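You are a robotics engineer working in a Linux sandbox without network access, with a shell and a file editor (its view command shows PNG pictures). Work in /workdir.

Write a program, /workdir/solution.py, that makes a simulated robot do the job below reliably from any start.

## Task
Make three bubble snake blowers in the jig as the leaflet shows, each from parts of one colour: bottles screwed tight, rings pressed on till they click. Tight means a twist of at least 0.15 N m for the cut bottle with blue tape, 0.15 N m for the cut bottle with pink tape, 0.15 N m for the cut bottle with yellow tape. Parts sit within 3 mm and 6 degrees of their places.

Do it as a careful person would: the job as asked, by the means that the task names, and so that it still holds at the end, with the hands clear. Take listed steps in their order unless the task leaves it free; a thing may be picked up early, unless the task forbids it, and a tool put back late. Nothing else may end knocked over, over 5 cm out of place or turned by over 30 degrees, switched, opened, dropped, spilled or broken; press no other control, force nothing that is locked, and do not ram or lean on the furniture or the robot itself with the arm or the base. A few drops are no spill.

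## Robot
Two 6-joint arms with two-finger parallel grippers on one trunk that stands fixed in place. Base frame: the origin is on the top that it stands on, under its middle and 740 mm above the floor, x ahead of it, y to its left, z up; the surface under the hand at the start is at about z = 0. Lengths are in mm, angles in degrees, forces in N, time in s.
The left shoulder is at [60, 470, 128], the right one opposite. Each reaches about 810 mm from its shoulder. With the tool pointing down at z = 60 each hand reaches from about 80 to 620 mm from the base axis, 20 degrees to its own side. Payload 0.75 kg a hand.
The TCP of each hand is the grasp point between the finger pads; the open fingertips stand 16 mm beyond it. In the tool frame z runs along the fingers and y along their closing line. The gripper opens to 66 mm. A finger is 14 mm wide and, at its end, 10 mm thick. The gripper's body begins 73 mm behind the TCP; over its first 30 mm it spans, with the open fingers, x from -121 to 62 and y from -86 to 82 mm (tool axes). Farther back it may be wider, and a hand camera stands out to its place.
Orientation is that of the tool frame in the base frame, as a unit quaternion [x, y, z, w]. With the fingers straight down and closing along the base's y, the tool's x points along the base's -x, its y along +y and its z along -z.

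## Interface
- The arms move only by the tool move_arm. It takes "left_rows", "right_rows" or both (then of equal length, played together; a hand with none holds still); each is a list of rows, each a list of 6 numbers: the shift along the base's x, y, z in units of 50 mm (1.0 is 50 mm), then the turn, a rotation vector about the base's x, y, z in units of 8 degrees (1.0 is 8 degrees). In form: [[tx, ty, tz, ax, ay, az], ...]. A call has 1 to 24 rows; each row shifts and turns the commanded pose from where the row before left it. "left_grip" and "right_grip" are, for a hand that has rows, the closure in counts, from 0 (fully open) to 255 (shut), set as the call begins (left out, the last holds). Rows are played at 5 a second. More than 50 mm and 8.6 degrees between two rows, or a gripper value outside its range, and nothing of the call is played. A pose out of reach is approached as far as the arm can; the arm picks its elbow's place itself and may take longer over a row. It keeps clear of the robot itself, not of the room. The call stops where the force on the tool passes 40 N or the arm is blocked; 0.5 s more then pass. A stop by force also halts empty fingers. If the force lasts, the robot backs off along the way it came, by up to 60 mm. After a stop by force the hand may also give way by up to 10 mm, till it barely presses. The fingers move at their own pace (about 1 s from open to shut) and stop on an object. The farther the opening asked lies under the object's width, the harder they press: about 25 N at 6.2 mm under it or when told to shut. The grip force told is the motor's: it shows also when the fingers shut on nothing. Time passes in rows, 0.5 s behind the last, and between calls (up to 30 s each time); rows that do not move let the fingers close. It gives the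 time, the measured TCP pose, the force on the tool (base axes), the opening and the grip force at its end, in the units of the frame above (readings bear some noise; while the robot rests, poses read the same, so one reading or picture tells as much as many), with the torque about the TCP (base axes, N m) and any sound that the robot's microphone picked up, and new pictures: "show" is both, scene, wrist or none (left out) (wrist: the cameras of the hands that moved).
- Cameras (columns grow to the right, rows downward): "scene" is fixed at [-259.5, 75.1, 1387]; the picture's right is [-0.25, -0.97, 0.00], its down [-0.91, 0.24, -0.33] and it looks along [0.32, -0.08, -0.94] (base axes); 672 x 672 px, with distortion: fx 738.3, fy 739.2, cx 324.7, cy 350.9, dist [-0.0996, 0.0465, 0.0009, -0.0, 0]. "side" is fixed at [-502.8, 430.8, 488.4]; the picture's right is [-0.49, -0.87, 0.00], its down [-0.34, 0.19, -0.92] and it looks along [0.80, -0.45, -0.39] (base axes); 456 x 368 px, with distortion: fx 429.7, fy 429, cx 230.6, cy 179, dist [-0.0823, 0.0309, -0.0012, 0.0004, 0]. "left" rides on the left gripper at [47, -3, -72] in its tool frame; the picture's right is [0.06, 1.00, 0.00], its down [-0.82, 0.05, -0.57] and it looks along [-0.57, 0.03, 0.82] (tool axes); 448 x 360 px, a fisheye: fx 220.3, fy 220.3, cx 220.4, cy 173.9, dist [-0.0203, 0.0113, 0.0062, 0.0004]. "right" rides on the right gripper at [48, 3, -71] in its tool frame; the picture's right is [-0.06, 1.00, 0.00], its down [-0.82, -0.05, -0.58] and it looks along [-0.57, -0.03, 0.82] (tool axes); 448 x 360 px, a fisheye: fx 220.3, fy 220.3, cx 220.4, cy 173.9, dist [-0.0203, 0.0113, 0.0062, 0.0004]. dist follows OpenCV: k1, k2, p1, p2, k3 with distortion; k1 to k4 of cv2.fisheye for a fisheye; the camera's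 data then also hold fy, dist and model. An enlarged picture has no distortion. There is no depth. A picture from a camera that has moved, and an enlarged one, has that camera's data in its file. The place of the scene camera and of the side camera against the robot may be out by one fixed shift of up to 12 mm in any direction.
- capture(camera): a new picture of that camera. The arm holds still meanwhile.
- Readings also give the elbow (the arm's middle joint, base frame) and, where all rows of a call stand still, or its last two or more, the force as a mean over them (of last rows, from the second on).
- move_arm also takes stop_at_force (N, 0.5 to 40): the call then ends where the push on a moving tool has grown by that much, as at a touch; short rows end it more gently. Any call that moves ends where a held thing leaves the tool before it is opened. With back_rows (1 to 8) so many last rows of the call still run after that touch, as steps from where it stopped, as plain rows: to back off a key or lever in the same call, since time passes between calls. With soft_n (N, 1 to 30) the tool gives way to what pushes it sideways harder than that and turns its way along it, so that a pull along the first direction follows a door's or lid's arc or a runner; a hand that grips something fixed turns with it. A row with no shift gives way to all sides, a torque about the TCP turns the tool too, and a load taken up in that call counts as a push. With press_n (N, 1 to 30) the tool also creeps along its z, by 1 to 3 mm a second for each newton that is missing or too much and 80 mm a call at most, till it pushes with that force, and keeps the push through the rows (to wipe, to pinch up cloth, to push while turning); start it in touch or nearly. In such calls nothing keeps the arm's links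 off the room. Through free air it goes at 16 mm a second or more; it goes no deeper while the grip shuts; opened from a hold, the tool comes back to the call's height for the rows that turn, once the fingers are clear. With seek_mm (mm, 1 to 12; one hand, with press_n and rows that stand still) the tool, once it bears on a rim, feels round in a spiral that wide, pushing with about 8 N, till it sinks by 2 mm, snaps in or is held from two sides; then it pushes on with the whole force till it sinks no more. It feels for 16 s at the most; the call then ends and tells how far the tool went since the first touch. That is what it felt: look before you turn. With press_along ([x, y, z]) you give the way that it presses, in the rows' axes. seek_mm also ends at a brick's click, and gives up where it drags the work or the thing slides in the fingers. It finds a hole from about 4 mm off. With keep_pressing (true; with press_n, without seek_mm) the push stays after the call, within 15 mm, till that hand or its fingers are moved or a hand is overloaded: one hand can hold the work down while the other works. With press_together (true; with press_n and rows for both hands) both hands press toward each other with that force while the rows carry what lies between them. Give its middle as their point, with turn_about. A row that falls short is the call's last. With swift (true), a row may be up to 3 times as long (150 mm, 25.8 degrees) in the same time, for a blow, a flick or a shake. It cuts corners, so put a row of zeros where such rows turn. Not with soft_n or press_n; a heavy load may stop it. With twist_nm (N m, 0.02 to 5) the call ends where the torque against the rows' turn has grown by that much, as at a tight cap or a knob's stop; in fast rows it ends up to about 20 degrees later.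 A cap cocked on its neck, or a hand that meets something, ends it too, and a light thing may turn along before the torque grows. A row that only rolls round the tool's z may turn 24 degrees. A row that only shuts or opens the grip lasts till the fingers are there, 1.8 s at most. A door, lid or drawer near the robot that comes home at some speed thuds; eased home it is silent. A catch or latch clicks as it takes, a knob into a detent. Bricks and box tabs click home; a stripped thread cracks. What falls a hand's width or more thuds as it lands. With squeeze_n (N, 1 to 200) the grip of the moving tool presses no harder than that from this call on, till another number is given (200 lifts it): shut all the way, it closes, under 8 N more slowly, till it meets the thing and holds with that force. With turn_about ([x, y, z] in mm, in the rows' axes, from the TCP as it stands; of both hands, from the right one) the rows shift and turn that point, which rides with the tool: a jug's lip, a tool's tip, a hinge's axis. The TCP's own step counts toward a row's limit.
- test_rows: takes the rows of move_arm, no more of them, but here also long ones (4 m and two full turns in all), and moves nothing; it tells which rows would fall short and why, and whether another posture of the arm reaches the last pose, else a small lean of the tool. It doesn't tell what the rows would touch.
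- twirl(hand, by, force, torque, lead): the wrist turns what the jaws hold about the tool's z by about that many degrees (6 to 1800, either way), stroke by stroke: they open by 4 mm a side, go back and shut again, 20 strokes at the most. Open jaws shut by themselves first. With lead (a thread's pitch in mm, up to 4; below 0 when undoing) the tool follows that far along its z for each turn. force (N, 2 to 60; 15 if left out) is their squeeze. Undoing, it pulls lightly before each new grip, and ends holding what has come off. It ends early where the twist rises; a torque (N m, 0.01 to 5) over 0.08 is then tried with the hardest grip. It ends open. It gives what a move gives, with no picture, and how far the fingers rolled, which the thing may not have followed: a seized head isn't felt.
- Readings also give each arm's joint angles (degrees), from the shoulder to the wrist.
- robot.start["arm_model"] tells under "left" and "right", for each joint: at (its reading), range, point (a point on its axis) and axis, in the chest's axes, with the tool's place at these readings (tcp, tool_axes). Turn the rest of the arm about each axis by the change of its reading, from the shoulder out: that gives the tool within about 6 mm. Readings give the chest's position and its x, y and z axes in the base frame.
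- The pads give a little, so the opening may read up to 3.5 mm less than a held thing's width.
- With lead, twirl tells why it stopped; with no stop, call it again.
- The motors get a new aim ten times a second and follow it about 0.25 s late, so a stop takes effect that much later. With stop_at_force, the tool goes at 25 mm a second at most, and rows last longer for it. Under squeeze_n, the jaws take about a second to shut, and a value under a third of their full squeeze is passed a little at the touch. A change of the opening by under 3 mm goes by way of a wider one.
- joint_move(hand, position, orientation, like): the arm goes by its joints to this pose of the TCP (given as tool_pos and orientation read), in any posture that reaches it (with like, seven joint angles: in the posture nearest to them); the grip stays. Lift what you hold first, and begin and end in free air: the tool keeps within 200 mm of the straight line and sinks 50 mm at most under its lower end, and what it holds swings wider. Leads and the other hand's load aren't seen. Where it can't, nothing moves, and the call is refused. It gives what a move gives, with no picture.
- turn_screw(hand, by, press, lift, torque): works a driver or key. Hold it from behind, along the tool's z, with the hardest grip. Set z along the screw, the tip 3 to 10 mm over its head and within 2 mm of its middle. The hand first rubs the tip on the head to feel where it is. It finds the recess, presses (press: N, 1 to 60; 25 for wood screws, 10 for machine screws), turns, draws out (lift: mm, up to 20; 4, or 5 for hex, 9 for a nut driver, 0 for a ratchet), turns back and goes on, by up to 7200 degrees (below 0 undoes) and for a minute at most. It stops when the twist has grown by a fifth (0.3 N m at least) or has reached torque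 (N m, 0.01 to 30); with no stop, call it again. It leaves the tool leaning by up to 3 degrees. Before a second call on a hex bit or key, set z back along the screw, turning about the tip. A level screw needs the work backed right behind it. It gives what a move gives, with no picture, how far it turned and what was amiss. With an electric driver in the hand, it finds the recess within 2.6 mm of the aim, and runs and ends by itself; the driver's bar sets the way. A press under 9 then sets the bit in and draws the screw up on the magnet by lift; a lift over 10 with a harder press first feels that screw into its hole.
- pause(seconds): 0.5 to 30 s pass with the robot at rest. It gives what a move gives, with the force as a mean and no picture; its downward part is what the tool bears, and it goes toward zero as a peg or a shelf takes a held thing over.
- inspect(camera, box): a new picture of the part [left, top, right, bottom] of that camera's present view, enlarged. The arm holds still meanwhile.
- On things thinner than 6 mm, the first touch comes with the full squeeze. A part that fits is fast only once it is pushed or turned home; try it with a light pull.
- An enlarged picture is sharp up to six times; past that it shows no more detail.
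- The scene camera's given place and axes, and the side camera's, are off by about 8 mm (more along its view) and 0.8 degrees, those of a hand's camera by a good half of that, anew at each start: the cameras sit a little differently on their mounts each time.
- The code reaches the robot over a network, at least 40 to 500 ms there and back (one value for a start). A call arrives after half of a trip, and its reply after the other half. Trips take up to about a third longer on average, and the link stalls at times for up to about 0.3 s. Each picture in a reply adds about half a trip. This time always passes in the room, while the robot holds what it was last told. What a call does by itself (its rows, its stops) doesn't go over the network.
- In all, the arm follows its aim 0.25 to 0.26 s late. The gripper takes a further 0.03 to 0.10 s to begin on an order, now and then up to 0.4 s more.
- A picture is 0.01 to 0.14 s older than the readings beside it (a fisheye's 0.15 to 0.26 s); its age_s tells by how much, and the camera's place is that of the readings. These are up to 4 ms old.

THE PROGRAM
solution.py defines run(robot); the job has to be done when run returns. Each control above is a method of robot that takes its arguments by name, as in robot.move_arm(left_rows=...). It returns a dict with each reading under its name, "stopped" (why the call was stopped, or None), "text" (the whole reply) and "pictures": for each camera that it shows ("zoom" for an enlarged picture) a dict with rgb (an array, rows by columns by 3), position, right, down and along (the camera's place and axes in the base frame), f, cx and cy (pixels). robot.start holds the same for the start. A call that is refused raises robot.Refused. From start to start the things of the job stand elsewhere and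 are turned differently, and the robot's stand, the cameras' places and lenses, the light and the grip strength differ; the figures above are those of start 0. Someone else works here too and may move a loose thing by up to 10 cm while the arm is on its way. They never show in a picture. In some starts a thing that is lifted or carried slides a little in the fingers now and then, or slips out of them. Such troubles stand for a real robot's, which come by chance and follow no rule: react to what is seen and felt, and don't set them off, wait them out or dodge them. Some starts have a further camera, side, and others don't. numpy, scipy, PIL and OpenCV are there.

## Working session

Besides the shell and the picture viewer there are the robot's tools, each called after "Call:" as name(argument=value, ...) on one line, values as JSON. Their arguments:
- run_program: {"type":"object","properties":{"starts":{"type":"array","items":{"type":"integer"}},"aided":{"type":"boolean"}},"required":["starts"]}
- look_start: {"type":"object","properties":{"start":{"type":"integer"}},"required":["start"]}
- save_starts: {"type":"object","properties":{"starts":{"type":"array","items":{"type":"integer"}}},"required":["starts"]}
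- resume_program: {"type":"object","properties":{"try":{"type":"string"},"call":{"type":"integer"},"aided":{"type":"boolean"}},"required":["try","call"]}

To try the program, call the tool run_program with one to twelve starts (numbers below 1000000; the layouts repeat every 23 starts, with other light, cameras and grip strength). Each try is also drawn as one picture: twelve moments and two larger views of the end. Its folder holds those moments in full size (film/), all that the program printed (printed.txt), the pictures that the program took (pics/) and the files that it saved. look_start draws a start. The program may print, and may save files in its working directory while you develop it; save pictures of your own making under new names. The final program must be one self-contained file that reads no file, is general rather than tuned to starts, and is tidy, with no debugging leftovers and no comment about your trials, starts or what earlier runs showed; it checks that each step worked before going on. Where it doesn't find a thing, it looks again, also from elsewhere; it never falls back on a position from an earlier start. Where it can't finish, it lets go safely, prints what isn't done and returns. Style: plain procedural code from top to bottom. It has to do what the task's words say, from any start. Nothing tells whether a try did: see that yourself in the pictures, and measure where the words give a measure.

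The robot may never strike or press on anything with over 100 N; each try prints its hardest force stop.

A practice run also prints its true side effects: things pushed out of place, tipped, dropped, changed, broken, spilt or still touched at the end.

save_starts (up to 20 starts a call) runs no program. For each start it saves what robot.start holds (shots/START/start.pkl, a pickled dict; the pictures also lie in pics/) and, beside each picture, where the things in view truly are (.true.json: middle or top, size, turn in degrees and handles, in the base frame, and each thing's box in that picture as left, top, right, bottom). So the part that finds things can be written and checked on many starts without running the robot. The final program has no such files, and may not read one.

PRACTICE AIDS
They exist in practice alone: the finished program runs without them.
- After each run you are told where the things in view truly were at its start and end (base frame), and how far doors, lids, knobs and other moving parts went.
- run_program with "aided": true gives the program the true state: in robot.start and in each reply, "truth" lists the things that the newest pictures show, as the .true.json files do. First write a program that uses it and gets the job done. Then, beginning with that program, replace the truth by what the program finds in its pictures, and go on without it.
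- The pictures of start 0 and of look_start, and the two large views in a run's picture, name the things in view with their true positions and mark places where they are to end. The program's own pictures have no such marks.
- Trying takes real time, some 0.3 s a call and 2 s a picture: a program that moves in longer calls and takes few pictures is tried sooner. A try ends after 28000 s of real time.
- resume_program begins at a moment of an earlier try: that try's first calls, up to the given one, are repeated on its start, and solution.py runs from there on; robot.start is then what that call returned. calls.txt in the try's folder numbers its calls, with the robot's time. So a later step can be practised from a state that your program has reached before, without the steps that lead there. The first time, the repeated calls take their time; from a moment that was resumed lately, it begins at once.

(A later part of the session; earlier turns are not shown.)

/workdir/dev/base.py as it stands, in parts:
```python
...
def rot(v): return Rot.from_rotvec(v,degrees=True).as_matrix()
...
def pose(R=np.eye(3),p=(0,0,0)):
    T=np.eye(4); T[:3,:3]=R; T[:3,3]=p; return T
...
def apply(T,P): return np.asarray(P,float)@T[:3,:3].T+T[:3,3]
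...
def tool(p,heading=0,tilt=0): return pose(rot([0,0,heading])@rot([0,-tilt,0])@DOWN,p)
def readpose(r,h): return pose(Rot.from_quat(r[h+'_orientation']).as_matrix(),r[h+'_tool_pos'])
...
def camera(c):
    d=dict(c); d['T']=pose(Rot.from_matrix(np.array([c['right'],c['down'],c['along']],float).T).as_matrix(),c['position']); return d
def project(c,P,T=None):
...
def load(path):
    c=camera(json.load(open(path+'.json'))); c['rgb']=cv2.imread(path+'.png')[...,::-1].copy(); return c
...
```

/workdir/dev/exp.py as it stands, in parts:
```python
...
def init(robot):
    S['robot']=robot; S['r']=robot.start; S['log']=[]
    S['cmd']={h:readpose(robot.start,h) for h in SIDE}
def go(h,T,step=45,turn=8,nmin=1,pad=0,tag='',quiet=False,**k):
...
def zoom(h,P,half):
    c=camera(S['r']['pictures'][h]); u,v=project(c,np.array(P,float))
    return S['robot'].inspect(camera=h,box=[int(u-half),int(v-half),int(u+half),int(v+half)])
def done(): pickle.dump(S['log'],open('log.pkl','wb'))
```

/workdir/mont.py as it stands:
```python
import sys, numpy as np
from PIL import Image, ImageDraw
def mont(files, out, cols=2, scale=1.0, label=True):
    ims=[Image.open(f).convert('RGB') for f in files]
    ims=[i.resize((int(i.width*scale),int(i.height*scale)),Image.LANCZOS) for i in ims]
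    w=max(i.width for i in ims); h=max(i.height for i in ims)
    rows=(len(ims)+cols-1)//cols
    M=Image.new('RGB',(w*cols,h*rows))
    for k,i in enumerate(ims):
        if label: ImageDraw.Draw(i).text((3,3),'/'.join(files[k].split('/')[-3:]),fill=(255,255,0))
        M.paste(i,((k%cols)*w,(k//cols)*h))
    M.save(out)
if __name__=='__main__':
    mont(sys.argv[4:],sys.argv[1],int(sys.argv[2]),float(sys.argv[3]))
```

View /workdir/tmp/a.png

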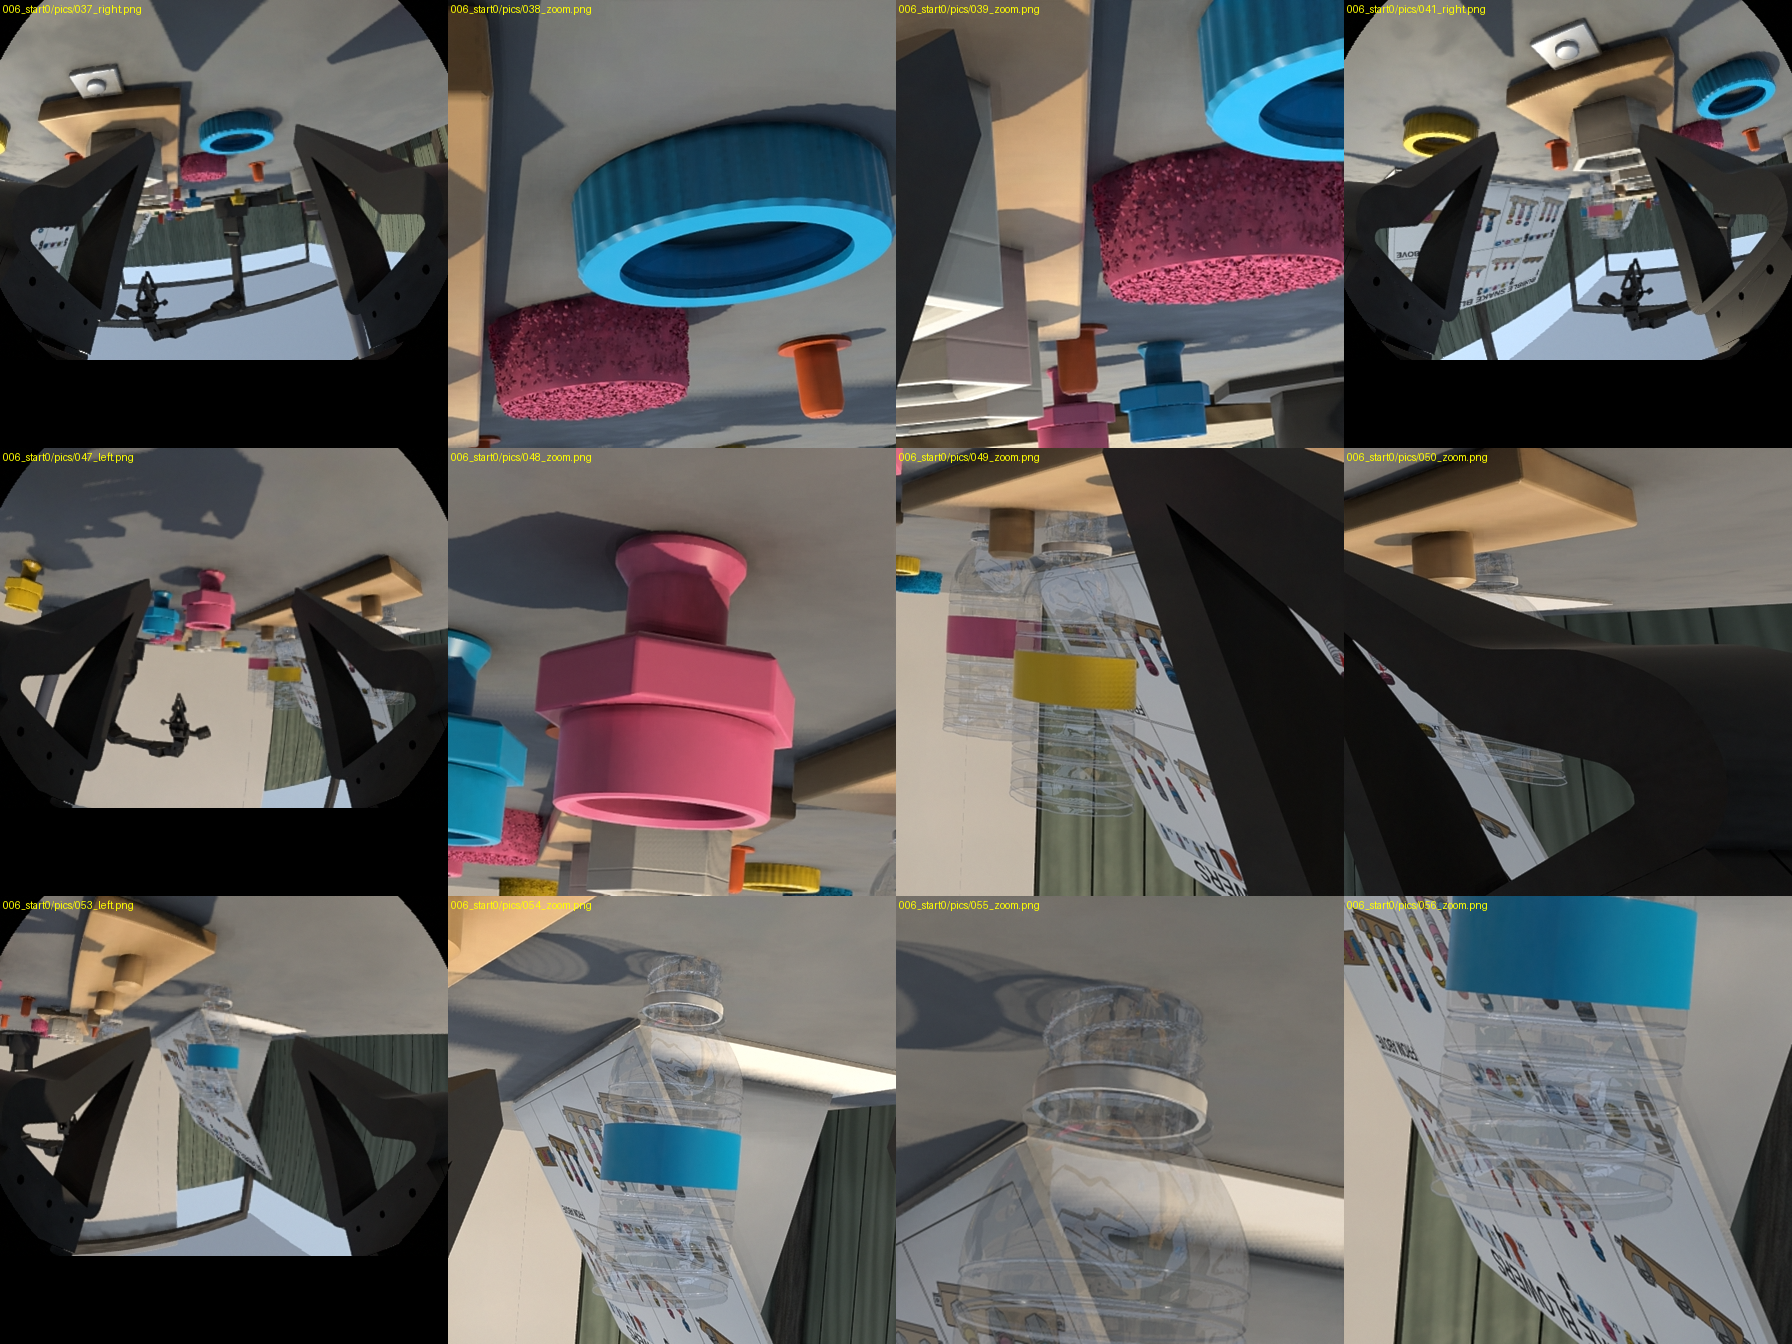

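```bash
cd /workdir
cat > solution.py <<'EOF'
import sys; sys.path.insert(0,'/workdir/dev')
from exp import *
def run(robot):
    init(robot)
    h='left'
    side=camera(robot.start['pictures']['side']); scene=camera(robot.start['pictures']['scene'])
    P=np.array([170,170,110.])
    v=P+[0,0,80]-side['position']; v/=np.linalg.norm(v)
    head=np.degrees(np.arctan2(v[1],v[0])); dip=np.degrees(np.arcsin(-v[2]))
    go(h,tool([250,250,200],head),tag='a')
    for k,a in enumerate((0,90,-90)):
        T=tool(P,head,-dip)@pose(rot([0,0,a]))
        go(h,T,tag='v%d'%a,pad=1)
        for c0,half in ((P+[0,0,85],85),(P+[0,0,30],40)):
            u,w=project(side,c0)
            robot.inspect(camera='side',box=[int(u-half),int(w-half*.82),int(u+half),int(w+half*.82)])
    go(h,tool(P,head),tag='b')
    for g in (0,64,128,192,255):
        r=go(h,tool(P,head),grip=g,pad=3,show='wrist'); print(g,r['left_gripper_width'])
        robot.inspect(camera='left',box=[124,90,324,200])
    go(h,tool([280,60,130],0),grip=0,show='wrist',tag='jig')
    zoom(h,[290,45,30],42)
    go(h,tool([230,100,110],-50,35),show='wrist',tag='jig2')
    zoom(h,[290,45,30],42)
    go(h,tool([250,300,200],0))
    for b in ([245,265,357,377],[325,255,437,367]): robot.inspect(camera='scene',box=b)
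    robot.inspect(camera='side',box=[182,180,258,240])
    done()
EOF
```

```text
(no output)
```

Call:
run_program(starts=[0])

```text
start 0: the program ran to its end; ended at 32 s after 29 calls; force stops 0; side effects: none; picture: runs/007_start0/film.png
truly, at the start (base frame, mm): blue mouthpiece middle [224.0, 190.0, 22.0], turned -105.0 degrees; one-way valve middle [369.0, -151.0, 13.0], turned 167.0 degrees; blue terry hood middle [492.0, -384.0, 11.0], turned -91.0 degrees; pink mouthpiece middle [267.0, 257.0, 22.0], turned -156.0 degrees; one-way valve middle [148.0, -60.0, 13.0], turned 31.0 degrees; pink terry hood middle [233.0, -104.0, 11.0], turned -154.0 degrees; yellow mouthpiece middle [92.0, 251.0, 22.0], turned -29.0 degrees; one-way valve middle [264.0, 114.0, 13.0], turned -115.0 degrees; yellow terry hood middle [269.0, -562.0, 11.0], turned 32.0 degrees; cut bottle with blue tape middle [488.0, 256.0, 58.0], turned 62.0 degrees; blue clamp ring middle [217.0, -196.0, 7.0], turned -90.0 degrees; cut bottle with pink tape middle [397.0, 62.0, 58.0], turned 50.0 degrees; pink clamp ring middle [184.0, -377.0, 7.0], turned 130.0 degrees; cut bottle with yellow tape middle [398.0, 143.0, 72.0], turned -126.0 degrees; yellow clamp ring middle [420.0, -247.0, 7.0], turned 65.0 degrees; peg board middle [384.0, 220.0, 17.0], turned -98.0 degrees
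truly, at the end (base frame, mm): blue mouthpiece middle [224.0, 190.0, 22.0], turned -105.0 degrees; one-way valve middle [369.0, -151.0, 13.0], turned 167.0 degrees; blue terry hood middle [492.0, -384.0, 11.0], turned -91.0 degrees; pink mouthpiece middle [267.0, 257.0, 22.0], turned -156.0 degrees; one-way valve middle [148.0, -60.0, 13.0], turned 31.0 degrees; pink terry hood middle [233.0, -104.0, 11.0], turned -154.0 degrees; yellow mouthpiece middle [92.0, 251.0, 22.0], turned -29.0 degrees; one-way valve middle [264.0, 114.0, 13.0], turned -115.0 degrees; yellow terry hood middle [269.0, -562.0, 11.0], turned 32.0 degrees; cut bottle with blue tape middle [488.0, 256.0, 58.0], turned 62.0 degrees; blue clamp ring middle [217.0, -196.0, 7.0], turned -90.0 degrees; cut bottle with pink tape middle [397.0, 62.0, 58.0], turned 50.0 degrees; pink clamp ring middle [184.0, -377.0, 7.0], turned 130.0 degrees; cut bottle with yellow tape middle [398.0, 143.0, 72.0], turned -126.0 degrees; yellow clamp ring middle [420.0, -247.0, 7.0], turned 65.0 degrees; peg board middle [384.0, 220.0, 17.0], turned -98.0 degrees
a left t1.5 cmd [250. 250. 200.] err [1.2 0.2 0.5] [-0.  -0.1 -0. ] dq [-0.16, 0.05, -0.14, -0.07, 0.01, -0.16] F [4.4, -4.6, 2.3] 
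v0 left t3.1 cmd [170. 170. 110.] err [-2.4  6.1 -0.1] [ 0.4 -0.6  0.1] dq [0.22, -1.13, 1.44, -0.6, -0.38, 0.47] F [-3.5, 5.5, 0.0] 
v90 left t6.6 cmd [170. 170. 110.] err [-2.   3.3  0.6] [0.2 0.9 0.4] dq [-0.38, -0.34, 0.6, 0.65, 0.4, -0.16] F [-3.1, 5.4, -0.1] 
v-90 left t12.4 cmd [170. 170. 110.] err [-0.9  3.6  1.6] [ 1.2 -0.2 -0.7] dq [0.33, -0.08, -0.15, -0.84, 1.16, 0.28] F [-2.0, 3.8, -0.2] 
b left t15.7 cmd [170. 170. 110.] err [ 0.1  1.3 -1. ] [0.7 0.1 0.3] dq [-0.0, 0.31, -0.15, -0.17, 0.55, 0.39] F [3.3, -7.3, 0.1] 
 left t17.2 cmd [170. 170. 110.] err [-0.1  1.5 -1.1] [0.7 0.1 0.1] dq [0.02, 0.27, -0.08, -0.17, 0.52, 0.18] F [2.3, -6.3, -0.9] 
0 66.1
 left t19.0 cmd [170. 170. 110.] err [ 0.3  2.  -1.1] [ 0.7 -0.   0.1] dq [-0.02, 0.18, 0.03, -0.27, 0.45, 0.19] F [2.1, -6.4, 0.0] 
64 48.8
 left t21.2 cmd [170. 170. 110.] err [-0.6  1.8 -1.1] [ 0.8 -0.3  0.1] dq [0.31, 0.14, 0.07, -0.55, 0.42, 0.62] F [3.7, -4.8, -0.1] 
128 32.9
 left t23.2 cmd [170. 170. 110.] err [-0.4  1.9 -1. ] [ 0.7 -0.2 -0. ] dq [0.23, 0.07, 0.13, -0.49, 0.33, 0.41] F [2.1, -6.0, 0.6] 
192 15.9
 left t25.1 cmd [170. 170. 110.] err [-0.5  2.1 -0.9] [ 0.7 -0.2 -0. ] dq [0.24, 0.02, 0.17, -0.49, 0.35, 0.42] F [0.6, -2.9, -1.0] 
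255 0.0
jig left t26.7 cmd [280.  60. 130.] err [-4.7  3.1 -3.1] [ 0.6 -0.2 -0.3] dq [0.54, -0.59, 1.54, -0.48, -0.54, 0.28] F [-3.9, 8.0, -2.1] 
jig2 left t29.2 cmd [230. 100. 110.] err [ 1.   1.8 -3. ] [0.4 0.4 0.2] dq [-0.38, 0.24, 0.13, 0.77, -0.0, -0.73] F [3.0, -6.9, -1.5] 
 left t31.6 cmd [250. 300. 200.] err [-1.2  0.9 -3.6] [ 0.8  0.  -0.3] dq [0.5, 0.15, 0.57, -0.6, -0.18, 0.22] F [-0.3, 0.0, -4.5]
```

```bash
cd /workdir; P=runs/007_start0/pics; ls $P/*.png | xargs -n1 basename | tr '\n' ' '; python3 - <<'EOF'
import sys,glob; sys.path.insert(0,'/workdir/dev')
from base import *
log=pickle.load(open('runs/007_start0/log.pkl','rb'))
zs=sorted(glob.glob('runs/007_start0/pics/*zoom.png'))
tiles=[]
for k,(tag,ax) in enumerate((('v0',1),('v90',0),('v-90',0))):
    r=[l for l in log if l[0]==tag][0][3]; T=readpose(r,'left')
    c=load(zs[2*k][:-4])
    a=np.arange(-140,140,.5); z=np.arange(-220,40,.5)
    G=np.zeros((len(z),len(a),3)); G[...,ax]=a[None]; G[...,2]=z[:,None]
    uv=project(c,apply(T,G)).astype(np.float32)
    im=cv2.remap(c['rgb'],uv[...,0],uv[...,1],cv2.INTER_CUBIC)
    im=(255*(im/255.)**.55).astype(np.uint8)
    for x in range(-120,140,20):
        u=int((x+140)*2); cv2.line(im,(u,0),(u,8),(255,255,0)); cv2.putText(im,str(x),(u-12,20),0,.35,(255,255,0))
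        for zz in range(-200,40,20): cv2.circle(im,(u,int((zz+220)*2)),1,(255,0,0),-1)
    for zz in range(-200,40,20): cv2.putText(im,str(zz),(0,int((zz+220)*2)+4),0,.35,(255,255,0))
    tiles.append(im)
cv2.imwrite('tmp/a.png',np.hstack(tiles)[...,::-1])
EOF
```

```text
000_left.png 000_right.png 000_scene.png 000_side.png 003_zoom.png 004_zoom.png 007_zoom.png 008_zoom.png 011_zoom.png 012_zoom.png 014_left.png 015_zoom.png 016_left.png 018_zoom.png 019_left.png 020_zoom.png 021_left.png 022_zoom.png 023_left.png 025_zoom.png 026_left.png 027_zoom.png 028_left.png 029_zoom.png 032_zoom.png 033_zoom.png 034_zoom.png 
```

View /workdir/tmp/a.png

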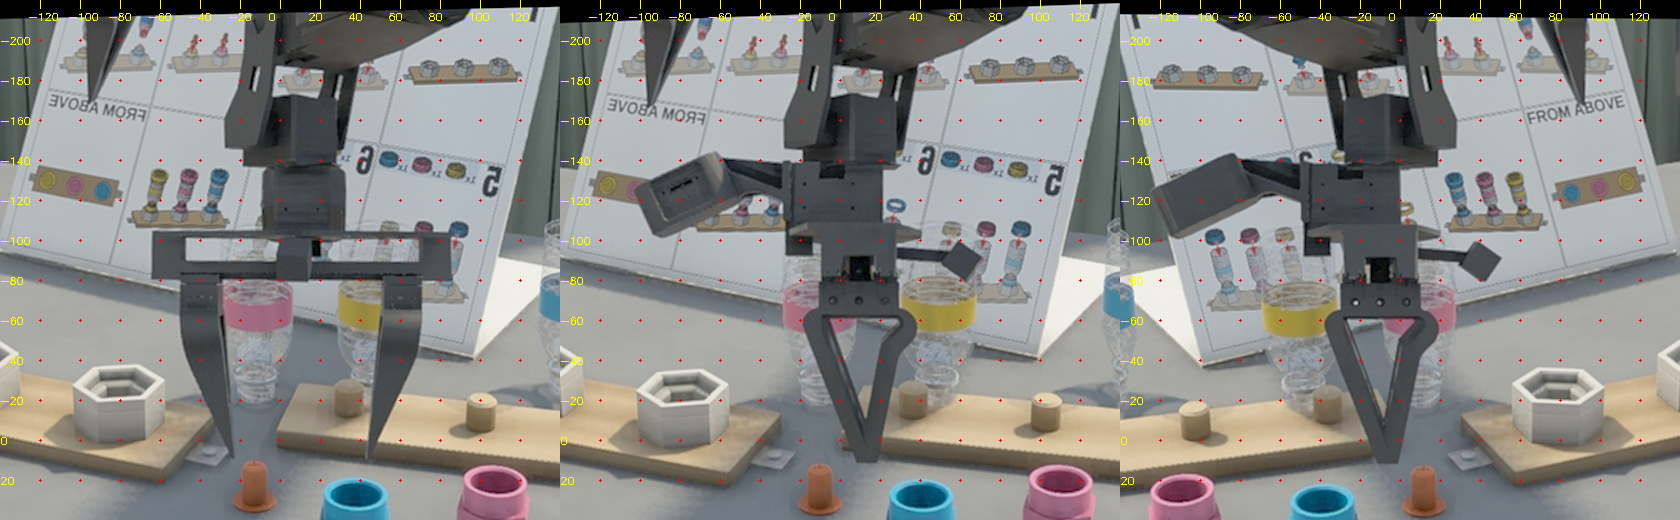

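```bash
cd /workdir; P=runs/007_start0/pics; python3 mont.py tmp/a.png 4 1 $P/015*.png $P/020*.png $P/025*.png $P/026*.png $P/027*.png $P/028*.png $P/029*.png $P/034*.png
```

```text
(no output)
```

View /workdir/tmp/a.png

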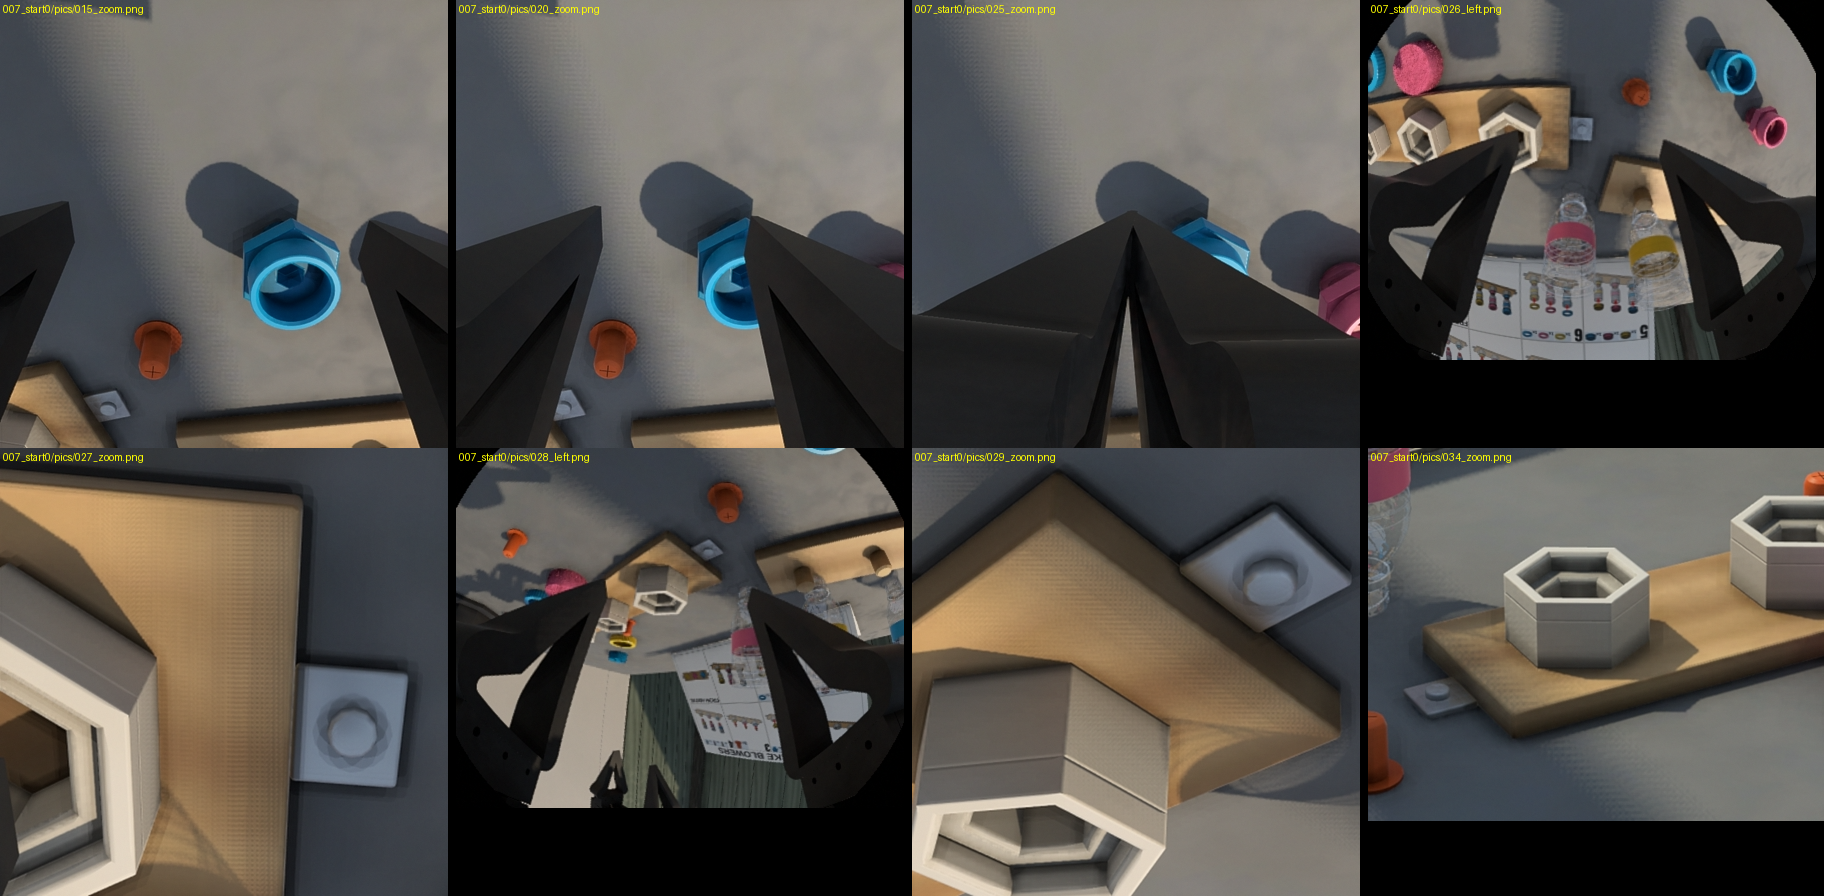

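```bash
cd /workdir; python3 - <<'EOF'
import sys,glob; sys.path.insert(0,'/workdir/dev')
from base import *
np.set_printoptions(precision=2,suppress=True,linewidth=200)
st={}
tiles={k:[] for k in ('ring','hood','mouthpiece','tape','valve')}
for i in range(40):
  for cam in ('scene','left','right'):
    c=load(f'shots/{i}/pics/000_{cam}'); th=json.load(open(f'shots/{i}/pics/000_{cam}.true.json'))['things']
    hsv=cv2.cvtColor(c['rgb'].astype(np.float32)/255,cv2.COLOR_RGB2HSV)
    for t in th:
        n=t['name']; l,tp,r,b=t['box']; l=max(l,0);tp=max(tp,0)
        col=[k for k in ('blue','pink','yellow','valve','peg') if k in n][0]
        p=hsv[tp:b,l:r].reshape(-1,3)
        if len(p)<30: continue
        p=p[p[:,2]>.15]
        if len(p)<30: continue
        k=p[p[:,1]*np.sqrt(p[:,2])>=np.percentile(p[:,1]*np.sqrt(p[:,2]),85)]
        h=(k[:,0]+60)%360-60
        st.setdefault((col,n.split()[-1],cam=='scene'),[]).append([np.median(h),np.median(k[:,1]),np.median(k[:,2])])
        if cam=='scene' and n.split()[-1] in tiles and i<23:
            cx,cy=(l+r)//2,(tp+b)//2
            tiles[n.split()[-1]].append(cv2.getRectSubPix(c['rgb'],(44,44),(cx,cy)))
for k,v in sorted(st.items()):
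    v=np.array(v); print(k,len(v),'H',np.percentile(v[:,0],[10,25,50,75,90]).round(),'S',np.percentile(v[:,1],[5,25,50,90]),'V',np.percentile(v[:,2],[5,50,95]))
rows=[]
for k,v in tiles.items():
    v=(v+[v[0]*0]*70)[:68]; rows+= [np.hstack(v[:34]),np.hstack(v[34:])]
cv2.imwrite('tmp/a.png',np.vstack(rows)[...,::-1])
EOF
```

```text
Traceback (most recent call last):
  File "<stdin>", line 11, in <module>
KeyError: 'box'
```

View /workdir/tmp/a.png

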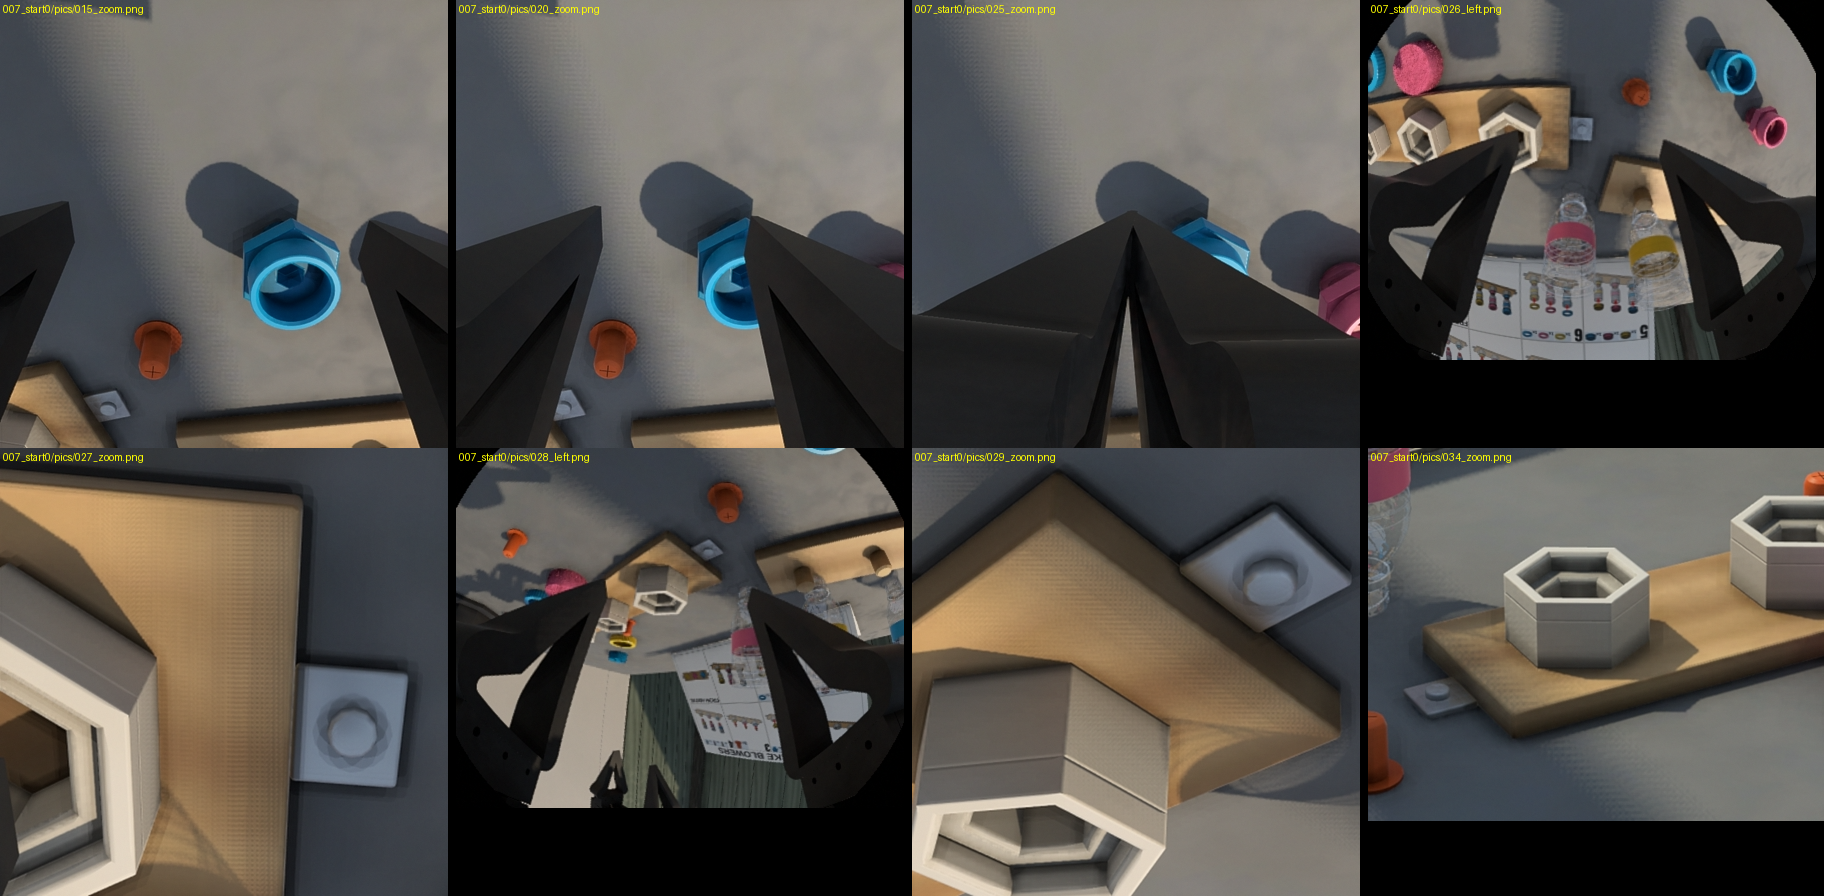

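```bash
cd /workdir; rm -f tmp/*.png; python3 - <<'EOF'
import sys,glob; sys.path.insert(0,'/workdir/dev')
from base import *
np.set_printoptions(precision=2,suppress=True,linewidth=200)
st={}
tiles={k:[] for k in ('ring','hood','mouthpiece','tape','valve')}
for i in range(40):
  for cam in ('scene','left','right'):
    c=load(f'shots/{i}/pics/000_{cam}'); th=json.load(open(f'shots/{i}/pics/000_{cam}.true.json'))['things']
    hsv=cv2.cvtColor(c['rgb'].astype(np.float32)/255,cv2.COLOR_RGB2HSV)
    for t in th:
        if 'box' not in t: continue
        n=t['name']; l,tp,r,b=t['box']; l=max(l,0);tp=max(tp,0)
        col=[k for k in ('blue','pink','yellow','valve','peg') if k in n][0]
        p=hsv[tp:b,l:r].reshape(-1,3)
        if len(p)<30: continue
        p=p[p[:,2]>.15]
        if len(p)<30: continue
        k=p[p[:,1]*np.sqrt(p[:,2])>=np.percentile(p[:,1]*np.sqrt(p[:,2]),85)]
        h=(k[:,0]+60)%360-60
        if cam=='scene': st.setdefault((col,n.split()[-1]),[]).append([np.median(h),np.median(k[:,1]),np.median(k[:,2])])
        if cam=='scene' and n.split()[-1] in tiles and i<23:
            cx,cy=(l+r)//2,(tp+b)//2
            tiles[n.split()[-1]].append(cv2.getRectSubPix(c['rgb'],(44,44),(cx,cy)))
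for k,v in sorted(st.items()):
    v=np.array(v); print(k,len(v),'H',np.percentile(v[:,0],[10,25,50,75,90]).round(),'S',np.percentile(v[:,1],[5,25,50,90]),'V',np.percentile(v[:,2],[5,50,95]))
rows=[]
for k,v in tiles.items():
    v=(v+[v[0]*0]*70)[:68]; rows+= [np.hstack(v[:34]),np.hstack(v[34:])]
cv2.imwrite('tmp/a.png',np.vstack(rows)[...,::-1])
EOF
```

```text
Traceback (most recent call last):
  File "<stdin>", line 13, in <module>
IndexError: list index out of range
```

View /workdir/tmp/a.png

```text
The path /workdir/tmp/a.png does not exist. Please provide a valid path.
```

```bash
cd /workdir; cat shots/*/pics/*.true.json | grep -o '"name": "[^"]*"' | sort | uniq -c; grep -l jig shots/*/pics/*.true.json | head -3; python3 - <<'EOF'
import sys,glob; sys.path.insert(0,'/workdir/dev')
from base import *
np.set_printoptions(precision=2,suppress=True,linewidth=200)
st={}
tiles={k:[] for k in ('ring','hood','mouthpiece','tape','valve')}
for i in range(40):
  for cam in ('scene',):
    c=load(f'shots/{i}/pics/000_{cam}'); th=json.load(open(f'shots/{i}/pics/000_{cam}.true.json'))['things']
    hsv=cv2.cvtColor(c['rgb'].astype(np.float32)/255,cv2.COLOR_RGB2HSV)
    for t in th:
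        n=t['name']
        col=[k for k in ('blue','pink','yellow','valve','peg') if k in n]
        if not col: print(i,t); continue
        if 'box' not in t: continue
        col=col[0]; l,tp,r,b=t['box']; l=max(l,0);tp=max(tp,0)
        p=hsv[tp:b,l:r].reshape(-1,3)
        if len(p)<30: continue
        p=p[p[:,2]>.15]
        if len(p)<30: continue
        k=p[p[:,1]*np.sqrt(p[:,2])>=np.percentile(p[:,1]*np.sqrt(p[:,2]),85)]
        h=(k[:,0]+60)%360-60
        if cam=='scene': st.setdefault((col,n.split()[-1]),[]).append([np.median(h),np.median(k[:,1]),np.median(k[:,2])])
        if cam=='scene' and n.split()[-1] in tiles and i<23:
            cx,cy=(l+r)//2,(tp+b)//2
            tiles[n.split()[-1]].append(cv2.getRectSubPix(c['rgb'],(44,44),(cx,cy)))
for k,v in sorted(st.items()):
    v=np.array(v); print(k,len(v),'H',np.percentile(v[:,0],[10,25,50,75,90]).round(),'S',np.percentile(v[:,1],[5,25,50,90]),'V',np.percentile(v[:,2],[5,50,95]))
rows=[]
for k,v in tiles.items():
    v=(v+[v[0]*0]*70)[:68]; rows+= [np.hstack(v[:34]),np.hstack(v[34:])]
cv2.imwrite('tmp/a.png',np.vstack(rows)[...,::-1])
EOF
```

```text
    160 "name": "blue clamp ring"
    160 "name": "blue mouthpiece"
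    160 "name": "blue terry hood"
    160 "name": "cut bottle with blue tape"
    160 "name": "cut bottle with pink tape"
    160 "name": "cut bottle with yellow tape"
      4 "name": "leaflet"
    480 "name": "one-way valve"
    156 "name": "peg board"
    160 "name": "pink clamp ring"
    160 "name": "pink mouthpiece"
    160 "name": "pink terry hood"
    160 "name": "yellow clamp ring"
    160 "name": "yellow mouthpiece"
    160 "name": "yellow terry hood"
25 {'name': 'leaflet', 'centre': [606.0, 195.0, 133.0], 'size': [420.0, 193.0, 265.0], 'yaw': -87.0, 'tilt': 0, 'foot_top_z': [0.0, 265.0], 'box': [226, 100, 468, 308]}
('blue', 'hood') 39 H [196. 197. 198. 199. 201.] S [0.89 0.93 0.94 0.96] V [0.63 0.82 0.96]
('blue', 'mouthpiece') 40 H [201. 202. 205. 207. 208.] S [0.73 0.76 0.86 0.91] V [0.38 0.51 0.69]
('blue', 'ring') 37 H [193. 198. 199. 202. 207.] S [0.44 0.57 0.66 0.76] V [0.33 0.89 0.99]
('blue', 'tape') 39 H [ 35. 202. 210. 213. 216.] S [0.28 0.34 0.42 0.69] V [0.43 0.55 0.9 ]
('peg', 'board') 39 H [30. 31. 33. 34. 36.] S [0.26 0.29 0.32 0.38] V [0.69 0.87 0.96]
('pink', 'hood') 38 H [-28. -25. -22. -20. -18.] S [0.49 0.53 0.55 0.57] V [0.55 0.87 0.97]
('pink', 'mouthpiece') 40 H [-26. -25. -21. -20. -18.] S [0.52 0.58 0.69 0.76] V [0.27 0.41 0.69]
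('pink', 'ring') 40 H [-35. -32. -27. -22. -20.] S [0.28 0.34 0.4  0.44] V [0.32 0.92 0.99]
('pink', 'tape') 39 H [-33. -29. -21.  33. 218.] S [0.18 0.25 0.3  0.34] V [0.41 0.52 0.81]
('valve', 'valve') 115 H [15. 16. 16. 17. 17.] S [0.62 0.65 0.7  0.78] V [0.51 0.75 0.91]
('yellow', 'hood') 39 H [46. 47. 48. 49. 50.] S [0.74 0.79 0.81 0.85] V [0.74 0.87 0.98]
('yellow', 'mouthpiece') 38 H [42. 45. 47. 48. 49.] S [0.67 0.72 0.81 0.88] V [0.31 0.53 0.82]
('yellow', 'ring') 38 H [47. 49. 51. 54. 56.] S [0.31 0.44 0.5  0.63] V [0.38 0.94 1.  ]
('yellow', 'tape') 38 H [ 37.  42.  46.  52. 215.] S [0.18 0.27 0.37 0.52] V [0.39 0.57 0.83]
```

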